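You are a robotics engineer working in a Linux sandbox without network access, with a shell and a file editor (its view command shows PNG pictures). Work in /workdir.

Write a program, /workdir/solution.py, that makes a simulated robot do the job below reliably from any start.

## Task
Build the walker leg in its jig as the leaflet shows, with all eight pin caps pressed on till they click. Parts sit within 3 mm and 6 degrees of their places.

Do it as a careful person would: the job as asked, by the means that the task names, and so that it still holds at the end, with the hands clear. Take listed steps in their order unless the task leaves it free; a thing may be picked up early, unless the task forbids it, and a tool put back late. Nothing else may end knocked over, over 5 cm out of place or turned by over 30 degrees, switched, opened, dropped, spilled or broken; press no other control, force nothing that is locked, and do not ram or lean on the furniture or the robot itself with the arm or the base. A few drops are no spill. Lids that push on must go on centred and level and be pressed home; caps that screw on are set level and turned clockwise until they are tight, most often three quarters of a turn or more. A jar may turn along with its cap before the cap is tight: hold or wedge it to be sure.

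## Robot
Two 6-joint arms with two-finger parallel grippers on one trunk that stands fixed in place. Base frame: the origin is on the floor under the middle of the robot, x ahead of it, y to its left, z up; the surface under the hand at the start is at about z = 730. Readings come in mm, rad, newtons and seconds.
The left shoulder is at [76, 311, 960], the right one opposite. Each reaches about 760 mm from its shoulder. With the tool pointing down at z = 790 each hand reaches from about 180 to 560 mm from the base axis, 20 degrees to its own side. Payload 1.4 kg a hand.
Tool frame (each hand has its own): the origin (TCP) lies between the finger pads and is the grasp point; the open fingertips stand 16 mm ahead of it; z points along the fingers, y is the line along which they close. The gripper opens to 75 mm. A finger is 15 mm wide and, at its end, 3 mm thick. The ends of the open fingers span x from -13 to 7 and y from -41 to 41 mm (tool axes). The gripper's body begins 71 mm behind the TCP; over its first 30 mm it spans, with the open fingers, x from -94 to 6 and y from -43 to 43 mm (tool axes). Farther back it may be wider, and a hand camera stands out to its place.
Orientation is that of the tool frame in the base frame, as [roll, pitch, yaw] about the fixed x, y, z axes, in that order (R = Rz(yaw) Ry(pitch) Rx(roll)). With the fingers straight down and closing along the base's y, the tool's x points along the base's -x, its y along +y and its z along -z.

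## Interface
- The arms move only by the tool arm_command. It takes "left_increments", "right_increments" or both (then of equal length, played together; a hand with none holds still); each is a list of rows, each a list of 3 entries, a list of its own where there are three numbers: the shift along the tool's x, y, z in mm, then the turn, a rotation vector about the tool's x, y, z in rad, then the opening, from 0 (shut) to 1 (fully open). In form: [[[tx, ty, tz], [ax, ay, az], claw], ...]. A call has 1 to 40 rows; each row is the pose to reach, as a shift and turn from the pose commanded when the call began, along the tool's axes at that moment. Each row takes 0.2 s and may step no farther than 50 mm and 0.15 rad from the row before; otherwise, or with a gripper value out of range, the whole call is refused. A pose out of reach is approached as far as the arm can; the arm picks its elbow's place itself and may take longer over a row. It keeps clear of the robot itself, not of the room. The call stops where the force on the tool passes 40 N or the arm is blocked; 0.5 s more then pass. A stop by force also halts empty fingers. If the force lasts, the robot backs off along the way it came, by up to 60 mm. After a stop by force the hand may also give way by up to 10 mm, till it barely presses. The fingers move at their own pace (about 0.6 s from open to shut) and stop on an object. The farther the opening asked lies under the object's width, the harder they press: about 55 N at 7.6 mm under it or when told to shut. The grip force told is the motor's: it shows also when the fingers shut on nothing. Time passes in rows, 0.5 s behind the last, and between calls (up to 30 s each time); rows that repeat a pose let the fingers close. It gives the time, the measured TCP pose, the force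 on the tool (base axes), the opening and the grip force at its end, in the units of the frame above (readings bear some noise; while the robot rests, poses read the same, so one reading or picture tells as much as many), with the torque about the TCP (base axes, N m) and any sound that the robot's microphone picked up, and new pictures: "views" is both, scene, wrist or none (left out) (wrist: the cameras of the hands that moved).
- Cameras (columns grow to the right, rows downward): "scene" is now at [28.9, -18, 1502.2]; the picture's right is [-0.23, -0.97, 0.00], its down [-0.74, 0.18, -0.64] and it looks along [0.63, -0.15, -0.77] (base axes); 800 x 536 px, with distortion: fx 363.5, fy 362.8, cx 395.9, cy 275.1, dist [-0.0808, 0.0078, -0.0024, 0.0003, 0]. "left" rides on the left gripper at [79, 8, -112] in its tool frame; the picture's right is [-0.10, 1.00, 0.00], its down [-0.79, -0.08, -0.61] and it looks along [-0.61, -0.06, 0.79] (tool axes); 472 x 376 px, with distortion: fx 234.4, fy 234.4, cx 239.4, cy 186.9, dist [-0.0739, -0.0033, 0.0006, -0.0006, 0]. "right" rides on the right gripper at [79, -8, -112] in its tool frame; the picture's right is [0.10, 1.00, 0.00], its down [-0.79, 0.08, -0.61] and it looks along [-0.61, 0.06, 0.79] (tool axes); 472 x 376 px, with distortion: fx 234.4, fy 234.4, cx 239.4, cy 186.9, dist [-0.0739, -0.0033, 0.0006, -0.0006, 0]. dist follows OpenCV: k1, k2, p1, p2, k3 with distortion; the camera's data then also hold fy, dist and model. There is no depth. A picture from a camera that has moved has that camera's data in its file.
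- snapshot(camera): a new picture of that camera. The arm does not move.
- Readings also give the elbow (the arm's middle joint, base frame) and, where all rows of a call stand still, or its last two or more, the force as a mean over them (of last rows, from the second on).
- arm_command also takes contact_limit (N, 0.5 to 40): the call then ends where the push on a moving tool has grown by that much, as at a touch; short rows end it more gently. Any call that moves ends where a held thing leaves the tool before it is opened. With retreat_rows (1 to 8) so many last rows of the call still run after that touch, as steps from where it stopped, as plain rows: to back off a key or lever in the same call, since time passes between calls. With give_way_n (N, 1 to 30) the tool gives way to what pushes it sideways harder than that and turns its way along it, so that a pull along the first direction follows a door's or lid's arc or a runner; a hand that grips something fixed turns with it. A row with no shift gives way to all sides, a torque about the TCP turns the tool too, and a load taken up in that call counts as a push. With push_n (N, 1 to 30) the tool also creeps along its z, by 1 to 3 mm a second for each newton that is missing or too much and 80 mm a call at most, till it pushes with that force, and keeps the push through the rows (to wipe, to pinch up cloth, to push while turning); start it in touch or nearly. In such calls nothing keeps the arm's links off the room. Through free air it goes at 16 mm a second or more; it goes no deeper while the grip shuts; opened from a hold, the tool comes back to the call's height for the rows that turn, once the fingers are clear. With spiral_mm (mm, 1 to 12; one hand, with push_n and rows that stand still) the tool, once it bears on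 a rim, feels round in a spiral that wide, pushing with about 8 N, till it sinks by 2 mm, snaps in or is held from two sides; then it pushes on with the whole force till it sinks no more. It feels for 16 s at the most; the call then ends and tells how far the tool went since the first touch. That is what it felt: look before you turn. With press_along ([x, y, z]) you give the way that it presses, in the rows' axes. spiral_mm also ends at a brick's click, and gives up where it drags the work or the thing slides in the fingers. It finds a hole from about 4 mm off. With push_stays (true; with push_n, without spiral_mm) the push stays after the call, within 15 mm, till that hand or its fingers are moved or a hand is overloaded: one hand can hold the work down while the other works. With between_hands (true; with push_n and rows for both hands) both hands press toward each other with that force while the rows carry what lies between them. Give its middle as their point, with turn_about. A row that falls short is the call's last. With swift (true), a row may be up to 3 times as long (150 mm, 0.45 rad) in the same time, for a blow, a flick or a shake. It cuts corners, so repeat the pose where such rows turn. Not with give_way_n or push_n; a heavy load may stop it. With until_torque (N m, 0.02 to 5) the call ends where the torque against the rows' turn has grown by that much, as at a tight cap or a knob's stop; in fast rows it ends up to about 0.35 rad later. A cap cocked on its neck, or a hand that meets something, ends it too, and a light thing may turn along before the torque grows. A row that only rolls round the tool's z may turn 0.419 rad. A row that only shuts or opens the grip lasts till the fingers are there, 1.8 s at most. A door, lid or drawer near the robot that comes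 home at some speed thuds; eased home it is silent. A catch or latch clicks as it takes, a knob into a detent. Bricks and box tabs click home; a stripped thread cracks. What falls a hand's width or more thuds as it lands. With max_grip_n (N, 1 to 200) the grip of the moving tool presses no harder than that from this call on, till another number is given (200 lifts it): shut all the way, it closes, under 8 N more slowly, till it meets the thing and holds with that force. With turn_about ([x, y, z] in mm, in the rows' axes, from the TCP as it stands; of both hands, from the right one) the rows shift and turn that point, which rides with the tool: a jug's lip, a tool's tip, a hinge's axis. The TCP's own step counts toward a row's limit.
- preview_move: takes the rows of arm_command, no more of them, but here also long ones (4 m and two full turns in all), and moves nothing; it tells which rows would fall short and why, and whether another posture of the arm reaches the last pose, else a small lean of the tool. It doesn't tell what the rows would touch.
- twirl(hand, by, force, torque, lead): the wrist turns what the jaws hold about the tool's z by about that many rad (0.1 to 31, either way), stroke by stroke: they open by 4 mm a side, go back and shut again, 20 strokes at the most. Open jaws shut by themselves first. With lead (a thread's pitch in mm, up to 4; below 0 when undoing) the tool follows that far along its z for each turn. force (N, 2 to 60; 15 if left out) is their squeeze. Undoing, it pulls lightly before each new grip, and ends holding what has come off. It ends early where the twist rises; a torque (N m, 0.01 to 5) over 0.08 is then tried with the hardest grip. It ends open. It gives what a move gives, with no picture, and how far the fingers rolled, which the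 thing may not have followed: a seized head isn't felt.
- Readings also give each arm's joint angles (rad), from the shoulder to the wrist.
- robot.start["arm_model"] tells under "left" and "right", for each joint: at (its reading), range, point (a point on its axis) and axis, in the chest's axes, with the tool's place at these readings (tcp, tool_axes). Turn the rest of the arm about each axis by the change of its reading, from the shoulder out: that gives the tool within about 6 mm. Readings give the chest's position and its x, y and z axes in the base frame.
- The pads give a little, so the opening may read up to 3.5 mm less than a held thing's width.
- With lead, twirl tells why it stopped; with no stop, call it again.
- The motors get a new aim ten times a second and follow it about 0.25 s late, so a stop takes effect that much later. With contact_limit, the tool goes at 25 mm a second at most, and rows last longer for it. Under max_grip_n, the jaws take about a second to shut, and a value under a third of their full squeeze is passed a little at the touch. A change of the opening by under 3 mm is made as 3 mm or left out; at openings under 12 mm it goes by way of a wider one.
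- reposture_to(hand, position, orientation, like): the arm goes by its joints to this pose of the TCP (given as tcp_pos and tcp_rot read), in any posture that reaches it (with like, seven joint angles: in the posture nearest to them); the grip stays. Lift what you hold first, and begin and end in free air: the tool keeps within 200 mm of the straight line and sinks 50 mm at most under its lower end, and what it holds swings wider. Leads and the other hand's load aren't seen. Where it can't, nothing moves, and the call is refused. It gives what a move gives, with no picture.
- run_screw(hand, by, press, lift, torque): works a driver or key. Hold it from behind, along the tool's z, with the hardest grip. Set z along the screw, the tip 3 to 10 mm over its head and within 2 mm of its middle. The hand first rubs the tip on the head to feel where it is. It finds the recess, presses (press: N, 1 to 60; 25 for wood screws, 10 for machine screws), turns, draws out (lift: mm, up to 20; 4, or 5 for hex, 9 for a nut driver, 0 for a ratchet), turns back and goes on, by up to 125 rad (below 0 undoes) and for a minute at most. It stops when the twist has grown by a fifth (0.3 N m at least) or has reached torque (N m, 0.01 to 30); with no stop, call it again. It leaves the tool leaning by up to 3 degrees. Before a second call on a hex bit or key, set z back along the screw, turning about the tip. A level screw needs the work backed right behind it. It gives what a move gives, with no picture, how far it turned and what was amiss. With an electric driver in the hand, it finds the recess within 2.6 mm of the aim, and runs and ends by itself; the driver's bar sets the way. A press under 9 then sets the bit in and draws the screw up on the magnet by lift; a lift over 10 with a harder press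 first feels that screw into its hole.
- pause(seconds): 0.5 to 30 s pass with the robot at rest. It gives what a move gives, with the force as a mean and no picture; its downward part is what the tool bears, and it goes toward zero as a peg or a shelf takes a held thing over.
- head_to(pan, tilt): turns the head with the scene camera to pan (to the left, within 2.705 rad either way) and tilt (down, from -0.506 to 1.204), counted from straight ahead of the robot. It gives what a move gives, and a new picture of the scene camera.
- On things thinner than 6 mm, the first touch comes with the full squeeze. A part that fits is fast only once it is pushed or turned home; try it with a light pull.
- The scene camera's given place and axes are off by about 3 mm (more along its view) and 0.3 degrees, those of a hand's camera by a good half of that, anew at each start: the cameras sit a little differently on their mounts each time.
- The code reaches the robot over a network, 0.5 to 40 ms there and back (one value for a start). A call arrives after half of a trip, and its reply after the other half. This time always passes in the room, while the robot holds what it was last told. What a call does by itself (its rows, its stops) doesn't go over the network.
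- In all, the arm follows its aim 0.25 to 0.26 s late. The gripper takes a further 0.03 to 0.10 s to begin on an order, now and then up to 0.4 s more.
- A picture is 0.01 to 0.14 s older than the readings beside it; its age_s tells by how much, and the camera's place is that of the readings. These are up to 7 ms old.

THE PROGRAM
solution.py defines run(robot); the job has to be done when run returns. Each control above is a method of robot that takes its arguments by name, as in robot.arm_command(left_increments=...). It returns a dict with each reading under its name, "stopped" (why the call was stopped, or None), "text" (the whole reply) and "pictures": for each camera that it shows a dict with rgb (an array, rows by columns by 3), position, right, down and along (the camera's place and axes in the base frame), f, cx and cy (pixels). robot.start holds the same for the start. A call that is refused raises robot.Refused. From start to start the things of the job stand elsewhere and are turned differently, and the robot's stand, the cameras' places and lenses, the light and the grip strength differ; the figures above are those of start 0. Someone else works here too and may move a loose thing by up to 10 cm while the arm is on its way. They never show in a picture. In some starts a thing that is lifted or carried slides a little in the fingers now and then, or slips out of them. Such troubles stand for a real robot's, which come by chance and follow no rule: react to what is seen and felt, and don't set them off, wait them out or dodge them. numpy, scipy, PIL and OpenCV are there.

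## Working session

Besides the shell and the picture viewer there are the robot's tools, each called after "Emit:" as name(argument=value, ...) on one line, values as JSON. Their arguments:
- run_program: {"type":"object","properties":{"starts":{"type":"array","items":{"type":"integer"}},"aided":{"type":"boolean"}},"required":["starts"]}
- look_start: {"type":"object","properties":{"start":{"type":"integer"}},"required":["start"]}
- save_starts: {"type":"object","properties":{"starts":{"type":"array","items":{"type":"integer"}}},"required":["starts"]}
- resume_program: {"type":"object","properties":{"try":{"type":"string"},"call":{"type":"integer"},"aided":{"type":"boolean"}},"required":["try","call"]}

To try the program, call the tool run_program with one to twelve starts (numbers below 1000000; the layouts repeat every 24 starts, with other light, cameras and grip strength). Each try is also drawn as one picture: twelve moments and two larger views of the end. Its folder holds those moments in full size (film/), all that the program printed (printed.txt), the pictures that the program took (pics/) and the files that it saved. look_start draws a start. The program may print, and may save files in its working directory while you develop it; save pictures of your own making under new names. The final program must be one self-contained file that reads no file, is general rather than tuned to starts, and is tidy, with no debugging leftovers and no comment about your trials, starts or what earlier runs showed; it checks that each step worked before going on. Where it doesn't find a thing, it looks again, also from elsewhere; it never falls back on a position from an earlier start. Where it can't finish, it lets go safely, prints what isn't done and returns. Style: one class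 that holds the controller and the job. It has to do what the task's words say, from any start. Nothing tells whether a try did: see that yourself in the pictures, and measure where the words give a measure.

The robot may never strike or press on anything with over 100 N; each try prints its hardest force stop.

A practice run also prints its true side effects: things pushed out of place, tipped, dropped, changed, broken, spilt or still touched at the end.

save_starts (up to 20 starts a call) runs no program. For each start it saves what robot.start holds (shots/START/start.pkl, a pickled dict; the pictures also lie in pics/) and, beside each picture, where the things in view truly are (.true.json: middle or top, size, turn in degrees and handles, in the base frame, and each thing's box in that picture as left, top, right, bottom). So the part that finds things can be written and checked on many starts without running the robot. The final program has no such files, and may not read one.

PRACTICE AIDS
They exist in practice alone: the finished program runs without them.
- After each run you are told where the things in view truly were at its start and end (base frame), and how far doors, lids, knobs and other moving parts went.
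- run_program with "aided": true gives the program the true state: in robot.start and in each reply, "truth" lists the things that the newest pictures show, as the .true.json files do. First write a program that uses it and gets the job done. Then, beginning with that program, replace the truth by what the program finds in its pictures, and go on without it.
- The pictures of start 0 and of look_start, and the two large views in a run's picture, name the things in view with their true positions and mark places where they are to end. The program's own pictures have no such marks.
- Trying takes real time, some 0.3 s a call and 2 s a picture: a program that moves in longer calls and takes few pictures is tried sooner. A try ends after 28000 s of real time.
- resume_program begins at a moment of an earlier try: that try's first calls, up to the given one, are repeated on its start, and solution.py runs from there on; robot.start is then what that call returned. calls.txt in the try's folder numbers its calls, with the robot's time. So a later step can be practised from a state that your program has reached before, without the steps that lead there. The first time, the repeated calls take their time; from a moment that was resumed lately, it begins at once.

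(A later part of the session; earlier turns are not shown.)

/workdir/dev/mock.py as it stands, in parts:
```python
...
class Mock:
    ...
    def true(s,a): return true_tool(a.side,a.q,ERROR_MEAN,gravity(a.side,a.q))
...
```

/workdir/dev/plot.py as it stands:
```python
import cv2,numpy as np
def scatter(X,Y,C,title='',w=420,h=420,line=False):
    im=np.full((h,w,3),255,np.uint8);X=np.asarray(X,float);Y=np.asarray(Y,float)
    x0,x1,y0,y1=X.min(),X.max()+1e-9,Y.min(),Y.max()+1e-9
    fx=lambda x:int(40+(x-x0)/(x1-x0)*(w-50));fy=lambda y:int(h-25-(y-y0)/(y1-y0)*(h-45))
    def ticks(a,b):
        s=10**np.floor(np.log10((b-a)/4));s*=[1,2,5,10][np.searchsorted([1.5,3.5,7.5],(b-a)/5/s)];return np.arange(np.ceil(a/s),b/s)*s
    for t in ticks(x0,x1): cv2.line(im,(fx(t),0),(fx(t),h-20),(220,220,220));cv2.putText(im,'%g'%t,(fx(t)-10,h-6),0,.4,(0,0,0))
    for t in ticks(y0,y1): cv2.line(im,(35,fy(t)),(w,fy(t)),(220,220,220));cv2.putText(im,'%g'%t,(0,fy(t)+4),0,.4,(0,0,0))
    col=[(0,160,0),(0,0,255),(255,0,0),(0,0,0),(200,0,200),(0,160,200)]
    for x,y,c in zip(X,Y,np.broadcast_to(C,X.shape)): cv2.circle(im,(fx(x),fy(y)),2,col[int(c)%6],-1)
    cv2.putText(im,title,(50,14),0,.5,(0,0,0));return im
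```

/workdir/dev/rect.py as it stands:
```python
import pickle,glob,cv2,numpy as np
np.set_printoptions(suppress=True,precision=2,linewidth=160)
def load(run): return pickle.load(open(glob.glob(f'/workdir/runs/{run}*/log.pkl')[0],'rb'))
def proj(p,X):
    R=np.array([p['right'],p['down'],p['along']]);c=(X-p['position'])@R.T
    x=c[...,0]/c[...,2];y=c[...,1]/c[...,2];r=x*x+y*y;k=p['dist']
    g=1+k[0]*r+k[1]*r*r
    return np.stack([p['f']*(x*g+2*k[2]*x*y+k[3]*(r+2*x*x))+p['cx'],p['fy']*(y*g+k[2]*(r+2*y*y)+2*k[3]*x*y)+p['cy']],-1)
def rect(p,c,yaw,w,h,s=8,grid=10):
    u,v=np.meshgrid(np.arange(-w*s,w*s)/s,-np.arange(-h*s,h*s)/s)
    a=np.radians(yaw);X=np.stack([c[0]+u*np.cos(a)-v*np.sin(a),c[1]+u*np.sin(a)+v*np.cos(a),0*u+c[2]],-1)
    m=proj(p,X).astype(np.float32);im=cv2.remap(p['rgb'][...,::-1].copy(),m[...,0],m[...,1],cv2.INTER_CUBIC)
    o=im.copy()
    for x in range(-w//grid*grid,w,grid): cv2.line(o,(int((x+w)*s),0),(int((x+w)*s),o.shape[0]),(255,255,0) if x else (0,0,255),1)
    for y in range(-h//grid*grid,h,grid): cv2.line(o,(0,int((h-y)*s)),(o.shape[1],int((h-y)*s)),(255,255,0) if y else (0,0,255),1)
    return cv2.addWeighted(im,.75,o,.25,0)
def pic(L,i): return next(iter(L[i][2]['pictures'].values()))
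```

```bash
cd /workdir && cat src/90_steps.py; cat dev/harness.py dev/full.py dev/su.sh dev/vw.py
```

```text
    # ------------------------------------------------------------ handling

    def bear(self, arm, grip, steps, point=(0, 0, 0)):
        """Takes what sits at grip in the hand through steps of (its pose, the force that it exerts at a point of it, rows)."""
        try:
            self.play(arm, [(self.steer(arm, T @ inv(grip), force, apply(T, [point])[0]), rows) for T, force, rows in steps])
        except Setback as setback:  # a stop against the work does no harm, and what came of it is looked at next
            self.log('STOP in bear: %s' % setback)
            self.play(arm, [(arm.q, 2)])

    def confirm_hold(self, arm):
        """Gives the part up as fallen if the fingers no longer have it."""
        held = arm.held
        if abs(arm.width - held.width + 1) > 4.5:
            self.log('width %.1f of %.1f' % (arm.width, held.width))
            self.leads.append(Record(name=held.kind.name, xy=apply(self.carried(arm), [held.kind.centre])[0, :2], score=0.9))
            self.upset.add(held.kind.name)
            self.release(arm)
            raise Setback('the %s is not in the fingers as it should be' % held.kind.name)

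    def pick(self, thing):
        plan = self.plan_pick(thing)
        if plan is None:
            self.shunned.append(thing.T)
            raise Setback('there is no way to take the %s' % thing.name)
        arm, inner = plan.arm, inv(thing.T) @ plan.tool
        self.log('PICK %s %s %s cost %.1f lean %.0f w %.0f %s' % (thing.name, thing.xy.round(), arm.name, plan.cost, np.degrees(np.arccos(min(1, -plan.tool[2, 2]))), plan.width, 'seat' if plan.seat else 'LAY'))
        self.use(arm)
        arm.claw = 1.0
        self.hover(arm, plan.tool, 30)
        self.shunned.append(plan.tool)
        for spread, height in ((5, 13), (2, 0)):
            view = self.look(arm)
            found = refind(view, thing, spread, self.standing(), 0.7)
            self.log('  refind %.2f' % found.merit, gap(thing.T, found.T))
            if found.merit < CREDIBLE[thing.name] - 0.1:
                self.log('', None, view, None, 'lost')
                self.lift(arm, 30)
                raise Setback('the %s is not where it was' % thing.name)
            thing.T, arm.claw = found.T, min(1.0, plan.opening / OPEN)
            self.lower(arm, thing.T @ inner, height)
        for again in (True, False):
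            off = gap(thing.T @ inner, self.tool(arm))
            self.log('  at %.0f' % (plan.opening - plan.width), off)
            if off[2] < 2.2 + (not again) and norm(off[:2]) < 3.5:
                break
            if not again:
                self.lift(arm, 40)
                raise Setback('the fingers met something beside the %s' % thing.name)
            self.lower(arm, thing.T @ inner, 0)
        grip = inv(self.tool(arm)) @ thing.T
        grip[1, 3] = inv(inner)[1, 3]
        self.set_opening(arm, 0, 6)
        self.loose = [other for other in self.loose if other is not thing]
        seen = inv(nudged(arm.mount, arm.error[MOUNT])) @ grip
        arm.held = Record(kind=thing.kind, seen=seen, anchor=seen, width=plan.width, score=0.65, failures=0)
        self.confirm_hold(arm)
        self.shunned.pop()
        self.lift(arm, 40)
        self.confirm_hold(arm)
        view = self.look(arm)
        score = self.check_grip(arm, view, first=True)
        self.log('  grip %.2f w %.1f' % (score, arm.width), gap(grip, self.grip(arm)), view, arm, 'grip')
        if score > 0.5:  # the part sits midway between the fingers, which tells how the camera is mounted
            middle = apply(arm.held.seen @ inner, [PAD])
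            self.learn(arm, lambda error, _: apply(nudged(arm.mount, error[MOUNT]), middle)[:, 1], np.array([[0.25]]))

    def release(self, arm):
        """Takes the load off the part, opens the fingers and lifts them clear."""
        held, arm.held = arm.held, None
        self.play(arm, [(arm.q, 2)])
        self.set_opening(arm, max(held.width, arm.width) + TIGHT_PLAY + 1, 5)
        self.lift(arm, 50)

    def lay_down(self, arm, plan):
        kind = arm.held.kind
        self.hover(arm, plan.place @ inv(self.grip(arm)), 28)
        self.check_grip(arm, self.look(arm))
        for height in (10, -3):
            self.lower(arm, plan.place @ inv(self.grip(arm)), height)
        self.regrasps += 1
        self.loose.append(Record(kind=kind, name=kind.name, T=plan.rest, xy=plan.rest[:2, 3], merit=0.9, fresh=False))
        self.release(arm)

    def deliver(self, arm):
        """Takes the held part to its seat, or to where it can be gripped better."""
        held = arm.held
        hold = arm, inv(self.grip(arm))[None], np.array([held.width]), np.zeros(1)
        plan = self.route(held.kind, [hold], self.relief(), direct=held.failures < (2 if held.kind.name == 'cap' else 3))
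        if plan is None:
            self.put_aside(arm)
        elif plan.seat is None:
            self.log('LAY %s cost %.1f' % (plan.place[:3, 3].round(), plan.cost))
            self.lay_down(arm, plan)
        else:
            self.log('SEAT %s cost %.1f lean %.0f' % (plan.place[:2, 3].round(), plan.cost, np.degrees(np.arccos(min(1, -(plan.place @ inv(self.grip(arm)))[2, 2])))))
            self.insert(arm, plan.seat, plan.place)

    def put_aside(self, arm):
        """Sets the held part down, however it is held, on the nearest free spot."""
        kind, T = arm.held.kind, self.carried(arm)
        spots = self.spots(self.relief(), kind)
        places = spots @ resting(kind.body, T[:3, :3])
        place = places[np.minimum(posture_cost(arm.side, arm.error, places @ inv(self.grip(arm)), 45), 1e3).argmin()]
        self.upset.add(kind.name)
        self.log('ASIDE %s' % place[:3, 3].round())
        self.lay_down(arm, Record(place=shifted(place, 1.5 * Z), rest=place))

    # ------------------------------------------------------------ fitting

    def line_up(self, arm, first):
        """Brings the held part to just over a pose in the jig's frame, by sight of both."""
        for _ in range(2):
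            self.hover(arm, self.jig @ first @ inv(self.grip(arm)), 26)
            for height in (13, 5):
                self.lower(arm, self.jig @ first @ inv(self.grip(arm)), height)
                self.confirm_hold(arm)
                view = self.look(arm)
                seen = self.sight_jig(arm, view) or self.sight_jig(arm, view, search=True)
                score = self.check_grip(arm, view)
                self.log('  hover %d %s grip %.2f' % (height, view.jig, score), gap(self.jig @ first, self.carried(arm)))
                if not seen and view.matched < 0.3:
                    break
            else:
                return
            self.log('', None, view, arm, 'nojig')
            self.lift(arm, 30)
            self.regain_jig(arm)
        self.shunned.append(self.jig @ first @ inv(self.grip(arm)))
        raise Setback('the jig cannot be seen from over the seat')

    def insert(self, arm, seat, place):
        """Puts the held part into a seat, where it is to have a pose in the jig's frame."""
        held, entry = arm.held, ENTRIES[seat.name]
        firsts = np.array([first_touch(place, entry.depth, way) for way in entry.ways])
        k = (np.minimum(posture_cost(arm.side, arm.error, self.jig @ firsts @ inv(self.grip(arm)), 40), 50)
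             + [2 * seat.tried.count(i) for i in range(len(firsts))]).argmin()
        seat.tried.append(k)
        self.line_up(arm, firsts[k])
        way, first, home = entry.ways[k], self.jig @ firsts[k], self.jig @ place
        if way is STRAIGHT:
            steps = [(shifted(first, -2 * Z), 0 * Z, 3), (shifted(first, -2 * Z), -1.5 * Z, 2)]
            steps += [(shifted(first, -4 * Z), d - 2 * Z, 2) for d in (X, Y, -X, -Y)] + [(home, -3 * Z, 3)]
        else:
            side, down = home[:3, :3] @ way.toward, shifted(first, -3 * Z)
            within, home = shifted(first, 3.5 * side - 3.5 * Z), shifted(home, max(entry.depth - 9, 0) * Z)
            steps = [(down, 0 * Z, 3), (down, -1.5 * Z, 2), (within, 2.5 * side - 1.5 * Z, 5), (within, 2.5 * side - 1.5 * Z, 1), (home, 1.5 * side - 3 * Z, 5)]
        self.heard = ''
        self.bear(arm, self.grip(arm), steps + [(home, -entry.push * Z, 3), (home, -entry.push * Z, 1), (home, -2 * Z, 3)], way.low)
        self.jig_doubt = self.jig_doubt + [0.5, 0.5, 1e-5]
        self.confirm_hold(arm)
        view = self.look(arm)
        self.sight_jig(arm, view)
        score = self.check_grip(arm, view)
        off = gap(self.jig @ place, self.carried(arm))
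        self.log('  pushed way %d %s grip %.2f' % (k, view.jig, score), off, view, arm, 'in')
        sunk = off[2] < entry.home and norm(off[:2]) < 3.5 and norm(off[3:5]) < 0.05 + 0.08 * (seat.name in ('cap', 'sole'))
        if seat.name == 'cap' and (sunk or 'snap' in self.heard):
            sunk = self.click(arm, self.grip(arm), self.carried(arm)) or sunk
        if not sunk:
            held.failures += 1
            self.shunned.append(home @ inv(self.grip(arm)))
            self.lift(arm, entry.depth + 20)
            raise Setback('the %s did not go in' % seat.name)
        self.release(arm)
        self.secure(arm, seat, place)

    def click(self, arm, grip, T):
        """Presses what sits at grip in the hand, and is now at T, down harder and harder until a cap clicks."""
        for force in CLICK_FORCES:
            if 'snap' not in self.heard:
                self.bear(arm, grip, [(T, -force * Z, 7), (T, -force * Z, 2), (T, -2 * Z, 5)])
                self.log('  press %d heard %s' % (force, self.heard), gap(T, self.tool(arm) @ grip))
        return 'snap' in self.heard

    def poke(self, arm, point, force):
        """Presses down on a point with the tips of the shut fingers; with no force given, until a cap clicks."""
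        tip = pose((1, 0, 16))
        R = tool_turn(*grid(np.arange(24) * np.pi / 12, (-0.15, 0, 0.2, 0.4, 0.6), (-0.2, 0, 0.2)).T)
        T = pose(point, R)
        cost = self.grasp_costs(arm, self.relief(), shifted(T, 6 * Z), inv(tip)[None], np.zeros(1), 40, 2.0)
        T = T[cost[1][0]]
        if cost[0][0] == np.inf:
            return
        arm.claw = 0.0
        self.hover(arm, T @ inv(tip), 22)
        jig = self.jig
        self.sight_jig(arm, self.look(arm))
        T = self.jig @ inv(jig) @ T
        for height in (12, 5):
            self.lower(arm, T @ inv(tip), height)
        self.bear(arm, tip, [(T, -1 * Z, 4), (T, -(force or 4) * Z, 5), (T, -(force or 4) * Z, 2), (T, -2 * Z, 3)])
        self.log('  poked', gap(T, self.tool(arm) @ tip))
        if not force:
            self.click(arm, tip, T)
        arm.claw = 1.0
        self.lift(arm, 50)

    def judge(self, view, seat, place):
        """Fits a part at its seat; the find tells whether it sits as it should."""
        kind, home = self.kinds[seat.name], self.jig @ place
        starts = [home, shifted(home, 5 * Z)] + [shifted(home, 10 * Z)] * (ENTRIES[seat.name].depth > 10)
        prior = belief((2, 2, 4), 0.01 if seat.name == 'cap' else 0.05)
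        fits = [fit(view, [(kind.body, np.eye(4))], T, prior, (4, 3) + FINE, self.standing()) for T in starts]
        found = max(fits, key=lambda f: f.score + 0.04 * (f is fits[0]))
        off = gap(home, found.T)
        self.log('  judge %s %s' % (' '.join('%.2f' % f.score for f in fits), view.jig), off, view, None, 'judge')
        found.there = found.score > CREDIBLE[seat.name] and norm(off[:2]) < 5
        found.seated = found.there and norm(off[:3]) < 2.8 and norm(off[3:]) < 0.06
        return found

    def secure(self, arm, seat, place):
        """Checks a part that was let go in its seat, and presses it home if it needs that."""
        kind, view = self.kinds[seat.name], None
        for attempt in range(3):
            if seat.name != 'cap' or 'snap' not in self.heard:
                if attempt == 2:
                    T, cost = self.vantages(arm, (self.jig @ place)[:3, 3], 190)
                    self.travel(arm, T[cost.argmin()])
                view = self.look(arm)
                self.sight_jig(arm, view)
                found = self.judge(view, seat, place)
            if 'snap' in self.heard if seat.name == 'cap' else found.seated and (attempt or seat.name != 'sole'):
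                seat.filled, self.regrasps = True, 0
                self.built.append((kind.body, place))
                self.log('DONE %s' % seat.name)
                return
            if attempt == 0 and (found.there or seat.name == 'sole'):
                top = (2, -13, 16) if seat.name == 'sole' else kind.centre * [1, 1, 2]
                self.poke(arm, apply(found.T if found.there else self.jig @ place, [top])[0], None if seat.name == 'cap' else 6)
        xy = apply(found.T, [kind.centre])[0, :2]
        self.leads.append(Record(name=seat.name, xy=xy, score=0.9))
        if found.there:
            self.loose.append(Record(kind=kind, name=seat.name, T=found.T, xy=xy, merit=found.score, fresh=False))
        raise Setback('the %s does not sit right' % seat.name)

    # ------------------------------------------------------------ the job

    def recover(self):
        """After a setback: gets the working hand clear and finds out whether it still has its part."""
        arm = self.busy
        try:
            if arm and arm.held:
                self.set_opening(arm, 0)
                self.confirm_hold(arm)
            if arm and self.tool(arm)[2, 3] < BOARD + 60:
                self.lift(arm, 45)
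        except Setback:
            pass

    def step(self, name):
        """One step toward filling a seat of a kind."""
        if self.jig is None:
            self.survey()
        elif self.busy and self.busy.held:
            self.deliver(self.busy)
        else:
            self.pick(self.find(name))

    def build(self):
        """Fills the seats in the leaflet's order; gives up at a kind of part that keeps failing."""
        for name in [seat.name for seat in self.seats]:
            left, setbacks = len(self.open_seats(name)), 0
            while len(self.open_seats(name)) == left:
                if setbacks > 11 or self.regrasps > 6:
                    return
                try:
                    self.step(name)
                except (Setback, self.robot.Refused) as setback:
                    self.log('SETBACK %s' % setback)
                    setbacks += 4 if isinstance(setback, Missing) else 1
                    self.recover()

    def finish(self):
        """Sets down whatever is still held, takes the hands away and tells what is not done."""
        for arm in self.arms:
            for action in [self.put_aside] * bool(arm.held) + [self.park]:
                try:
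                    action(arm)
                except (Setback, self.robot.Refused):
                    self.recover()
        missing = [seat.name for seat in self.seats if not seat.filled]
        print('Not done: %s.' % ', '.join(missing) if missing else 'The leg is built and all eight caps clicked.')


def run(robot):
    builder = LegBuilder(robot)
    builder.build()
    builder.finish()


import pickle, time, traceback, os
np.set_printoptions(suppress=True, precision=2, linewidth=170)
def show(d): return '[%.1f %.1f %.1f|%.2f %.2f %.2f]' % (*d[:3], *np.degrees(d[3:]))
LIMIT_CALLS = 760
class Logged:
    def __init__(s, robot): s.r = robot; s.start = robot.start; s.Refused = robot.Refused; s.log = [('start', {}, robot.start)]; s.views = {}
    def __getattr__(s, name):
        def f(**k):
            if len(s.log) > LIMIT_CALLS: raise TimeoutError('calls')
            r = getattr(s.r, name)(**k); s.log.append((name, k, r)); return r
        return f
    def save(s):
        for i, (n, k, r) in enumerate(s.log):
            if r.get('pictures'): s.log[i] = (n, k, dict(r, pictures={c: dict(p, rgb=cv2.imencode('.png', p['rgb'])[1]) for c, p in r['pictures'].items()}))
        pickle.dump((s.log, s.views), open('log.pkl', 'wb'))
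def truth(robot, name): 
    return [pose([*t['centre'][:2], t['foot_top_z'][0]], about(2, np.radians(t['yaw']))) for t in robot.start['truth'] if t['name'] == name]
def overlay(view, bodies, others=(), sc=3, name=None):
    im = cv2.resize((255 * (view.rgb[..., ::-1] / 255.) ** .7).astype(np.uint8), None, fx=sc, fy=sc, interpolation=cv2.INTER_CUBIC)
    for i, b in enumerate(bodies):
        e = seen_edges(view, [b], [o for o in bodies if o is not b])
        for x, y in (project(view, e[:, :3]) + .5) * sc - .5: cv2.circle(im, (int(x * 16), int(y * 16)), 12, (255, 0, 255), -1, cv2.LINE_AA, 4)
    if name: cv2.imwrite(name + '.jpg', im[:270 * sc])
    return im
NAME={'hip block':'hip','knee block':'knee','foot block':'foot','foot sole':'sole','thigh link':'thigh','shin link':'shin','pin cap':'cap'}
def _log(self, tag, d=None, view=None, arm=None, what='v'):
    n = len(self.robot.log) - 1
    if tag:
        with open('dbg.txt', 'a') as f: print(n, tag, '' if d is None else show(d), file=f)
    if view is not None:
        bodies = self.standing() + ([(arm.held.kind.body, self.carried(arm))] if arm and arm.held else []) + [(t.kind.body, t.T) for t in self.loose]
        self.robot.views[n] = dict(T=view.T, free=np.packbits(view.free), what=what, bodies=[([k for k in SHAPES if SHAPES[k] is b][0], T) for b, T in bodies])
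if 'LegBuilder' in globals(): LegBuilder.log = _log


def run(robot):
    robot = Logged(robot); b = LegBuilder(robot); t0 = time.process_time()
    try:
        b.build(); b.finish()
    except Exception:
        with open('dbg.txt', 'a') as f: traceback.print_exc(file=f)
        print('EXCEPTION')
    b.log('END filled %d cpu %.0f' % (sum(s.filled for s in b.seats), time.process_time() - t0))
    robot.save()
cd /workdir; for d in runs/$1*; do echo "== $d $(grep -c SETBACK $d/dbg.txt) setbacks, $(grep -c ' LAY \[' $d/dbg.txt) lays, $(tail -1 $d/dbg.txt)"; grep -h "SETBACK\|OUT OF\|STOP\|Error\|MOVED\|ASIDE" $d/dbg.txt | cut -c1-${3:-90} | head -${2:-6}; done
exec(open('/workdir/dev/lib.py').read())
def load_run(d):
    L,V=pickle.load(open(f'/workdir/runs/{d}/log.pkl','rb')); return L,V
def view_of(L,V,i):
    n,k,r=L[i]; c,p=list(r['pictures'].items())[0]; v=make_view(dict(p,rgb=cv2.imdecode(p['rgb'],1))); v.bodies=[]
    if i in V: v.T=V[i]['T']; v.free=np.unpackbits(V[i]['free'])[:v.free.size].reshape(v.free.shape)>0; v.bodies=[(SHAPES[k],T) for k,T in V[i]['bodies']]; v.names=[k for k,T in V[i]['bodies']]
    return v
if __name__=='__main__':
    a=sys.argv[1:]; opt={k:v for k,v in (x.split('=') for x in a if '=' in x)}; a=[x for x in a if '=' not in x]; ims=[]; sc=int(opt.get('sc',1)); cols=int(opt.get('cols',3))
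    for x in a:
        if not x.isdigit(): L,V=load_run(x); continue
        i=int(x)
        while not L[i][2].get('pictures'): i-=1
        v=view_of(L,V,i); im=overlay(v,v.bodies if opt.get('o','1')=='1' else [],sc=sc)
        if 'crop' in opt: x0,y0,x1,y1=[int(t)*sc for t in opt['crop'].split(',')]; im=im[y0:y1,x0:x1].copy()
        cv2.putText(im,str(i),(4,16),0,.55,(0,255,255),2); ims.append(im)
    h,w=max(i.shape[0] for i in ims),max(i.shape[1] for i in ims); ims=[np.pad(i,((0,h-i.shape[0]),(0,w-i.shape[1]),(0,0))) for i in ims]
    cols=min(cols,len(ims)); ims+=[ims[0]*0]*(-len(ims)%cols); cv2.imwrite('/tmp/m.png',np.vstack([np.hstack(ims[i:i+cols]) for i in range(0,len(ims),cols)]))
```

```bash
cd /workdir && bash dev/su.sh 020 14 110; ls runs/020_start31
```

```text
== runs/020_start26 8 setbacks, 4 lays, 561 END filled 16 cpu 71 
202 SETBACK the thigh did not go in 
212 SETBACK the thigh did not go in 
222 SETBACK the thigh did not go in 
280 SETBACK there is no way to take the shin 
282 SETBACK there is no way to take the shin 
437 SETBACK the cap did not go in 
470 SETBACK the cap did not go in 
480 SETBACK the cap did not go in 
== runs/020_start27 3 setbacks, 0 lays, 449 END filled 16 cpu 60 
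62 SETBACK the knee did not go in 
73 SETBACK the knee did not go in 
343 SETBACK the cap did not go in 
== runs/020_start30 2 setbacks, 2 lays, 489 END filled 16 cpu 72 
227 SETBACK the thigh did not go in 
286 SETBACK the shin did not go in 
== runs/020_start31 12 setbacks, 0 lays, 197 END filled 3 cpu 215 
114 SETBACK there is no way to take the sole 
116 SETBACK there is no way to take the sole 
118 SETBACK there is no way to take the sole 
120 SETBACK there is no way to take the sole 
122 SETBACK there is no way to take the sole 
124 SETBACK there is no way to take the sole 
136 SETBACK there is no way to take the sole 
148 SETBACK there is no way to take the sole 
160 SETBACK there is no way to take the sole 
172 SETBACK there is no way to take the sole 
184 SETBACK there is no way to take the sole 
196 SETBACK there is no way to take the sole 
== runs/020_start32 2 setbacks, 1 lays, 460 END filled 16 cpu 78 
260 SETBACK the cap is not where it was 
445 SETBACK the cap did not go in 
== runs/020_start33 5 setbacks, 6 lays, 576 END filled 16 cpu 98 
81 SETBACK the knee did not go in 
92 SETBACK the knee did not go in 
103 SETBACK the knee did not go in 
182 SETBACK there is no way to take the sole 
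184 SETBACK there is no way to take the sole 
== runs/020_start35 14 setbacks, 4 lays, 665 END filled 16 cpu 90 
27 SETBACK the hip is not where it was 
212 SETBACK the thigh did not go in 
222 SETBACK the thigh did not go in 
232 SETBACK the thigh did not go in 
262 SETBACK the thigh did not go in 
272 SETBACK the thigh did not go in 
282 SETBACK the thigh did not go in 
392 SETBACK the shin does not sit right 
533 SETBACK there is no way to take the cap 
601 SETBACK the cap is not in the fingers as it should be 
603 SETBACK stopped in row 2 (right hand): the force on the tool passed its limit at 40 N (the readings are fr
618 SETBACK the cap is not where it was 
627 SETBACK the cap is not where it was 
651 SETBACK the cap did not go in 
== runs/020_start36 12 setbacks, 2 lays, 608 END filled 6 cpu 84 
274 SETBACK the shin does not sit right 
301 SETBACK the shin does not sit right 
336 SETBACK the shin does not sit right 
369 SETBACK the shin does not sit right 
402 SETBACK the shin does not sit right 
428 SETBACK the shin does not sit right 
463 SETBACK the shin does not sit right 
489 SETBACK the shin does not sit right 
515 SETBACK the shin does not sit right 
548 SETBACK the shin does not sit right 
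581 SETBACK the shin does not sit right 
607 SETBACK the shin does not sit right 
== runs/020_start38 12 setbacks, 0 lays, 250 END filled 7 cpu 52 
217 SETBACK there is no way to take the shin 
219 SETBACK there is no way to take the shin 
221 SETBACK there is no way to take the shin 
223 SETBACK there is no way to take the shin 
225 SETBACK there is no way to take the shin 
227 SETBACK there is no way to take the shin 
229 SETBACK there is no way to take the shin 
233 SETBACK there is no way to take the shin 
237 SETBACK there is no way to take the shin 
241 SETBACK there is no way to take the shin 
245 SETBACK there is no way to take the shin 
249 SETBACK there is no way to take the shin 
== runs/020_start43 12 setbacks, 0 lays, 123 END filled 2 cpu 106 
87 SETBACK there is no way to take the foot 
90 SETBACK there is no way to take the foot 
92 SETBACK there is no way to take the foot 
94 SETBACK there is no way to take the foot 
96 SETBACK there is no way to take the foot 
98 SETBACK there is no way to take the foot 
102 SETBACK there is no way to take the foot 
106 SETBACK there is no way to take the foot 
110 SETBACK there is no way to take the foot 
114 SETBACK there is no way to take the foot 
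118 SETBACK there is no way to take the foot 
122 SETBACK there is no way to take the foot 
== runs/020_start44 12 setbacks, 3 lays, 704 END filled 16 cpu 195 
142 SETBACK the fingers met something beside the sole 
152 SETBACK the fingers met something beside the sole 
164 SETBACK the fingers met something beside the sole 
188 SETBACK the fingers met something beside the sole 
210 SETBACK the fingers met something beside the sole 
235 SETBACK stopped in row 4 (left hand): the force on the tool passed its limit at 40 N (the readings are fro
257 SETBACK the fingers met something beside the sole 
284 SETBACK the sole is not in the fingers as it should be 
367 SETBACK the thigh did not go in 
377 SETBACK the thigh did not go in 
459 SETBACK the shin does not sit right 
643 SETBACK the cap did not go in 
== runs/020_start46 6 setbacks, 0 lays, 671 END filled 15 cpu 105 
438 SETBACK the cap does not sit right 
498 SETBACK no cap was found 
554 SETBACK no cap was found 
608 SETBACK there is no way to take the cap 
668 SETBACK there is no way to take the cap 
670 SETBACK there is no way to take the cap 
calls.txt
dbg.txt
film
film.png
log.pkl
pics
printed.txt
solution.py
```

```bash
cd /workdir && ls shots | head -40 | tr '\n' ' '; echo; ls shots/7 shots/7/pics; python3 - <<'E'
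import json,glob
f=glob.glob('shots/7/**/*scene*.true.json',recursive=True)[0]
d=json.load(open(f))
for t in (d if isinstance(d,list) else d.get('things',d)): print({k:v for k,v in t.items() if k!='box'})
E
cat dev/lib.py
```

```text
0 1 10 11 12 13 14 15 16 17 18 19 2 20 21 22 23 24 25 26 27 28 29 3 30 31 4 5 6 7 8 9 
shots/7:
pics
start.pkl

shots/7/pics:
000_left.json
000_left.png
000_left.true.json
000_right.json
000_right.png
000_right.true.json
000_scene.json
000_scene.png
000_scene.true.json
{'name': 'leg jig', 'centre': [392.0, -42.0, 751.0], 'size': [300.0, 118.0, 18.0], 'yaw': -90.0, 'tilt': 0, 'foot_top_z': [742.0, 760.0]}
{'name': 'hip block', 'centre': [564.0, 325.0, 755.0], 'size': [49.0, 54.0, 32.0], 'yaw': 31.0, 'tilt': 15, 'foot_top_z': [730.0, 780.0]}
{'name': 'knee block', 'centre': [424.0, 320.0, 756.0], 'size': [52.0, 54.0, 32.0], 'yaw': 41.0, 'tilt': 18, 'foot_top_z': [729.0, 782.0]}
{'name': 'foot block', 'centre': [545.0, 52.0, 758.0], 'size': [40.0, 79.0, 32.0], 'yaw': -56.0, 'tilt': 0, 'foot_top_z': [742.0, 774.0]}
{'name': 'foot sole', 'centre': [255.0, -67.0, 738.0], 'size': [18.0, 84.0, 16.0], 'yaw': 87.0, 'tilt': 90, 'foot_top_z': [720.0, 756.0]}
{'name': 'thigh link', 'centre': [361.0, 193.0, 746.0], 'size': [89.0, 14.0, 8.0], 'yaw': -172.0, 'tilt': 0, 'foot_top_z': [742.0, 750.0]}
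{'name': 'thigh link', 'centre': [273.0, 55.0, 746.0], 'size': [89.0, 14.0, 8.0], 'yaw': -144.0, 'tilt': 0, 'foot_top_z': [742.0, 750.0]}
{'name': 'shin link', 'centre': [256.0, 258.0, 740.0], 'size': [104.0, 14.0, 8.0], 'yaw': -102.0, 'tilt': 23, 'foot_top_z': [729.0, 751.0]}
{'name': 'shin link', 'centre': [517.0, -309.0, 746.0], 'size': [104.0, 14.0, 8.0], 'yaw': -80.0, 'tilt': 0, 'foot_top_z': [742.0, 750.0]}
{'name': 'pin cap', 'centre': [532.0, -115.0, 748.0], 'size': [14.0, 14.0, 12.0], 'yaw': -48.0, 'tilt': 0, 'foot_top_z': [742.0, 754.0]}
{'name': 'pin cap', 'centre': [403.0, -380.0, 748.0], 'size': [14.0, 14.0, 12.0], 'yaw': 34.0, 'tilt': 0, 'foot_top_z': [742.0, 754.0]}
{'name': 'pin cap', 'centre': [548.0, -187.0, 748.0], 'size': [14.0, 14.0, 12.0], 'yaw': -117.0, 'tilt': 0, 'foot_top_z': [742.0, 754.0]}
{'name': 'pin cap', 'centre': [281.0, -312.0, 748.0], 'size': [14.0, 14.0, 12.0], 'yaw': 87.0, 'tilt': 0, 'foot_top_z': [742.0, 754.0]}
{'name': 'pin cap', 'centre': [454.0, -281.0, 748.0], 'size': [14.0, 14.0, 12.0], 'yaw': 77.0, 'tilt': 0, 'foot_top_z': [742.0, 754.0]}
{'name': 'pin cap', 'centre': [342.0, -354.0, 748.0], 'size': [14.0, 14.0, 12.0], 'yaw': 17.0, 'tilt': 0, 'foot_top_z': [742.0, 754.0]}
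{'name': 'pin cap', 'centre': [601.0, -131.0, 736.0], 'size': [14.0, 14.0, 12.0], 'yaw': -11.0, 'tilt': 0, 'foot_top_z': [730.0, 742.0]}
import sys,pickle,time,glob;sys.path.insert(0,'/workdir/dev')
from rect import load
from eng import sheet
from plot import scatter
exec(''.join(open(f).read() for f in sorted(glob.glob('/workdir/src/[0-9]*.py'))))
exec(open('/workdir/dev/harness.py').read())
def readT(r,h): return pose(r[h+'_tcp_pos'],Rotation.from_euler('xyz',r[h+'_tcp_rot']).as_matrix())
```

```bash
cd /workdir && sed -n 1,200p runs/020_start31/dbg.txt | grep -v "^[0-9]* cal\|hover\|refind" | cut -c1-200 | sed -n 20,50p; grep "stock\|survey" runs/020_start38/dbg.txt | tail -12 | cut -c1-220;  grep "stock\|survey" runs/020_start43/dbg.txt | tail -12 | cut -c1-220
```

```text
68 PICK foot [540.  48.] left cost 2.4 lean 23 w 54 seat 
74   at 18 [1.3 2.1 1.8|0.26 -0.09 0.22]
77   grip 0.75 w 52.7 [-0.3 -0.1 -0.1|-0.08 0.49 0.15]
77 SEAT [106.   2.] cost 0.8 lean 23 
85   pushed way 0 jig 0.49 n190 chi6 grip 0.66 [-0.0 -1.1 0.1|-0.57 0.24 -0.47]
89   judge 0.81 0.81 jig 0.26 n257 [1.2 -0.2 -0.0|-0.12 0.03 -0.60]
89 DONE foot 
91 stock sole [530. 338.] jig 0.61 n251 chi4:  
93 stock sole [242.  60.] jig 0.62 n225 chi3: thigh[274.  54.]0.74/5 cap[298.  80.]0.30/0 
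95 stock sole [242. -16.] jig 0.70 n405 chi2: thigh[274.  54.]0.62/5 sole[259. -36.]0.31/54 cap[271. -76.]0.33/0 sole[256. -85.]0.38/89 
114 stock sole [256. -85.] jig 0.74 n299 chi3: sole[256. -77.]0.50/89 cap[269. -29.]0.37/90 sole[256. -69.]0.65/89 
114 SETBACK there is no way to take the sole 
116 stock sole [256. -69.] jig 0.76 n296 chi7: sole[256. -70.]0.69/89 cap[266.  34.]0.35/0 cap[269. -29.]0.30/90 sole[256. -69.]0.62/89 
116 SETBACK there is no way to take the sole 
118 stock sole [256. -70.] jig 0.77 n295 chi2: sole[256. -70.]0.71/89 cap[266.  34.]0.34/0 cap[269. -27.]0.30/90 cap[271. -46.]0.35/0 sole[256. -70.]0.65/89 
118 SETBACK there is no way to take the sole 
120 stock sole [256. -70.] jig 0.78 n295 chi1: sole[256. -70.]0.74/89 cap[266.  34.]0.38/0 sole[256. -70.]0.68/89 
120 SETBACK there is no way to take the sole 
122 stock sole [256. -70.] jig 0.76 n295 chi1: sole[256. -70.]0.71/89 cap[266.  33.]0.36/0 cap[266. -19.]0.31/0 sole[255. -70.]0.65/89 
122 SETBACK there is no way to take the sole 
124 stock sole [256. -70.] jig 0.75 n294 chi1: sole[256. -70.]0.70/89 cap[266.  33.]0.34/0 sole[255. -70.]0.63/89 
124 SETBACK there is no way to take the sole 
126 survey cap[ 546. -184.]1.11 cap[ 400. -378.]1.11 cap[ 338. -352.]1.11 cap[572. -96.]1.11 cap[ 450. -278.]1.10 cap[ 528. -112.]1.10 cap[ 592. -126.]1.10 cap[ 278. -308.]1.09 shin[252. 260.]0.99 thi
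128 stock sole [242. -16.] jig 0.77 n446 chi3: sole[256. -69.]0.74/89 thigh[273.  55.]0.73/0 sole[255. -96.]0.32/90 cap[264.  32.]0.31/0 cap[272. -36.]0.35/0 cap[272. -76.]0.43/0 
130 stock sole [ 218. -212.] jig 0.84 n86 chi0: cap[ 230. -113.]0.38/90 sole[ 237. -107.]0.34/1 
133 stock sole [242.  60.] jig 0.62 n500 chi9: thigh[273.  55.]0.72/0 cap[266.  31.]0.31/0 
136 stock sole [256. -69.] jig 0.76 n281 chi2: sole[256. -70.]0.70/89 cap[264.  32.]0.35/0 cap[271. -30.]0.40/0 sole[256. -69.]0.63/90 
136 SETBACK there is no way to take the sole 
138 survey cap[ 400. -378.]1.11 cap[ 546. -184.]1.11 cap[ 450. -278.]1.11 cap[ 340. -350.]1.11 cap[ 592. -126.]1.11 cap[572. -96.]1.10 cap[ 528. -112.]1.10 cap[ 278. -308.]1.08 shin[252. 260.]0.99 thi
140 stock sole [242. -16.] jig 0.78 n443 chi3: sole[256. -69.]0.73/89 thigh[274.  55.]0.71/0 sole[255. -98.]0.32/90 cap[263.  32.]0.32/89 cap[271. -36.]0.37/0 
142 stock sole [ 218. -210.] jig 0.83 n91 chi2: cap[ 231. -109.]0.32/90 sole[ 242. -102.]0.31/91 
227 stock shin [608. -41.] jig 0.57 n229 chi1: shin[608. -41.]0.76/0 cap[597. -58.]0.37/89 shin[608. -41.]0.76/0 
229 stock shin [608. -41.] jig 0.59 n229 chi1: shin[608. -41.]0.75/0 cap[598. -59.]0.40/90 shin[608. -41.]0.75/0 
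231 survey cap[ 592. -232.]1.15 cap[ 528. -248.]1.13 cap[ 422. -274.]1.12 cap[ 438. -230.]1.12 cap[ 414. -198.]1.11 cap[ 590. -168.]1.10 cap[ 256. -342.]0.93 cap[ 264. -370.]0.44 cap[ 222. -208.]0.35 cap[266. 288.]0.35 
233 stock shin [608. -41.] jig 0.62 n209 chi0: shin[608. -40.]0.75/0 cap[598. -68.]0.40/0 shin[608. -40.]0.75/0 
235 survey cap[ 592. -232.]1.15 cap[ 530. -248.]1.13 cap[ 422. -274.]1.12 cap[ 438. -230.]1.11 cap[ 414. -198.]1.11 cap[ 590. -168.]1.10 cap[ 256. -342.]0.91 cap[ 264. -370.]0.43 cap[266. 288.]0.35 cap[ 222. -208.]0.32 
237 stock shin [608. -40.] jig 0.62 n228 chi1: shin[609. -41.]0.76/0 cap[597. -59.]0.36/89 shin[609. -41.]0.76/0 
239 survey cap[ 592. -231.]1.14 cap[ 528. -249.]1.13 cap[ 422. -275.]1.12 cap[ 438. -231.]1.12 cap[ 414. -199.]1.11 cap[ 590. -167.]1.11 cap[ 256. -343.]0.84 cap[ 264. -369.]0.45 cap[ 222. -207.]0.37 cap[266. 287.]0.33 c
241 stock shin [609. -41.] jig 0.60 n223 chi1: shin[608. -41.]0.81/0 cap[597. -60.]0.38/0 shin[608. -41.]0.81/0 
243 survey cap[ 592. -232.]1.14 cap[ 530. -248.]1.12 cap[ 422. -274.]1.12 cap[ 438. -230.]1.12 cap[ 414. -198.]1.11 cap[ 590. -168.]1.10 cap[ 256. -342.]0.92 cap[ 264. -370.]0.44 cap[266. 288.]0.36 cap[ 222. -208.]0.33 c
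245 stock shin [608. -41.] jig 0.62 n229 chi1: shin[608. -41.]0.77/0 cap[598. -73.]0.36/0 shin[608. -41.]0.77/0 
247 survey cap[ 592. -232.]1.15 cap[ 528. -248.]1.13 cap[ 422. -274.]1.12 cap[ 414. -198.]1.11 cap[ 438. -230.]1.11 cap[ 590. -168.]1.10 cap[ 256. -342.]0.86 cap[ 264. -370.]0.45 cap[266. 288.]0.35 cap[ 222. -208.]0.32 
249 stock shin [608. -41.] jig 0.62 n222 chi1: shin[609. -41.]0.76/0 cap[598. -60.]0.38/90 shin[609. -42.]0.77/8 
100 survey cap[ 308. -384.]1.13 cap[ 590. -342.]1.13 cap[ 594. -304.]1.12 cap[ 586. -214.]1.12 cap[ 512. -236.]1.12 cap[ 372. -338.]1.11 shin[408. 304.]1.00 thigh[330. 228.]0.99 thigh[460. 170.]0.99 cap[324. -12.]0.93 sh
102 stock foot [648.  27.] jig 0.77 n160 chi7: foot[648.  27.]0.69/27 sole[645. -71.]0.46/89 sole[644. 106.]0.41/0 cap[637.  25.]0.32/0 foot[648.  27.]0.69/27 
104 survey cap[ 594. -304.]1.13 cap[ 308. -384.]1.13 cap[ 590. -342.]1.13 cap[ 512. -236.]1.11 cap[ 372. -338.]1.11 cap[ 586. -214.]1.11 shin[408. 304.]1.00 thigh[330. 228.]0.99 thigh[460. 170.]0.99 shin[ 312. -174.]0.92
106 stock foot [648.  27.] jig 0.78 n163 chi6: foot[648.  27.]0.69/27 cap[640.  69.]0.30/90 sole[644. -71.]0.43/89 sole[644. 107.]0.35/0 cap[637.  24.]0.34/0 foot[648.  27.]0.69/27 
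108 survey cap[ 590. -342.]1.13 cap[ 308. -384.]1.13 cap[ 594. -304.]1.13 cap[ 372. -338.]1.12 cap[ 512. -236.]1.11 cap[ 586. -214.]1.11 shin[408. 304.]1.00 thigh[330. 228.]0.99 thigh[460. 170.]0.99 shin[ 312. -174.]0.92
110 stock foot [648.  27.] jig 0.78 n172 chi3: foot[647.  27.]0.70/27 sole[644. -69.]0.41/89 sole[643. 106.]0.42/0 foot[647.  27.]0.70/27 cap[636.  24.]0.36/0 foot[647.  27.]0.70/27 
112 survey cap[ 308. -384.]1.13 cap[ 594. -304.]1.13 cap[ 590. -342.]1.13 cap[ 512. -236.]1.12 cap[ 586. -214.]1.12 cap[ 372. -338.]1.12 shin[408. 304.]1.00 thigh[330. 228.]0.99 thigh[460. 170.]0.99 shin[ 312. -174.]0.92
114 stock foot [647.  27.] jig 0.78 n169 chi6: foot[648.  28.]0.68/27 sole[644. -67.]0.40/89 sole[643. 106.]0.37/0 cap[636.  27.]0.32/0 foot[648.  27.]0.68/27 
116 survey cap[ 590. -342.]1.13 cap[ 308. -384.]1.13 cap[ 594. -304.]1.13 cap[ 512. -236.]1.12 cap[ 586. -214.]1.11 cap[ 372. -338.]1.11 shin[408. 304.]1.00 thigh[330. 228.]0.99 thigh[460. 170.]0.99 shin[ 312. -174.]0.92
118 stock foot [648.  27.] jig 0.75 n168 chi1: foot[647.  27.]0.71/27 sole[645. -81.]0.43/37 sole[643. 106.]0.37/0 cap[636.  25.]0.35/90 foot[647.  27.]0.71/27 
120 survey cap[ 590. -342.]1.13 cap[ 308. -384.]1.13 cap[ 594. -304.]1.13 cap[ 372. -338.]1.12 cap[ 512. -236.]1.11 cap[ 586. -214.]1.11 shin[408. 304.]1.00 thigh[330. 228.]0.99 thigh[460. 170.]0.99 cap[324. -12.]0.93 sh
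122 stock foot [647.  27.] jig 0.78 n168 chi1: foot[647.  27.]0.69/27 sole[643. 106.]0.39/0 sole[643. -69.]0.41/89 cap[636.  26.]0.33/0 foot[647.  27.]0.69/27 
```

```bash
cd /workdir && python3 dev/vw.py 020_start31 114 116 020_start38 227 020_start43 102 sc=2 cols=2 crop=60,20,410,260
```

```text
(no output)
```

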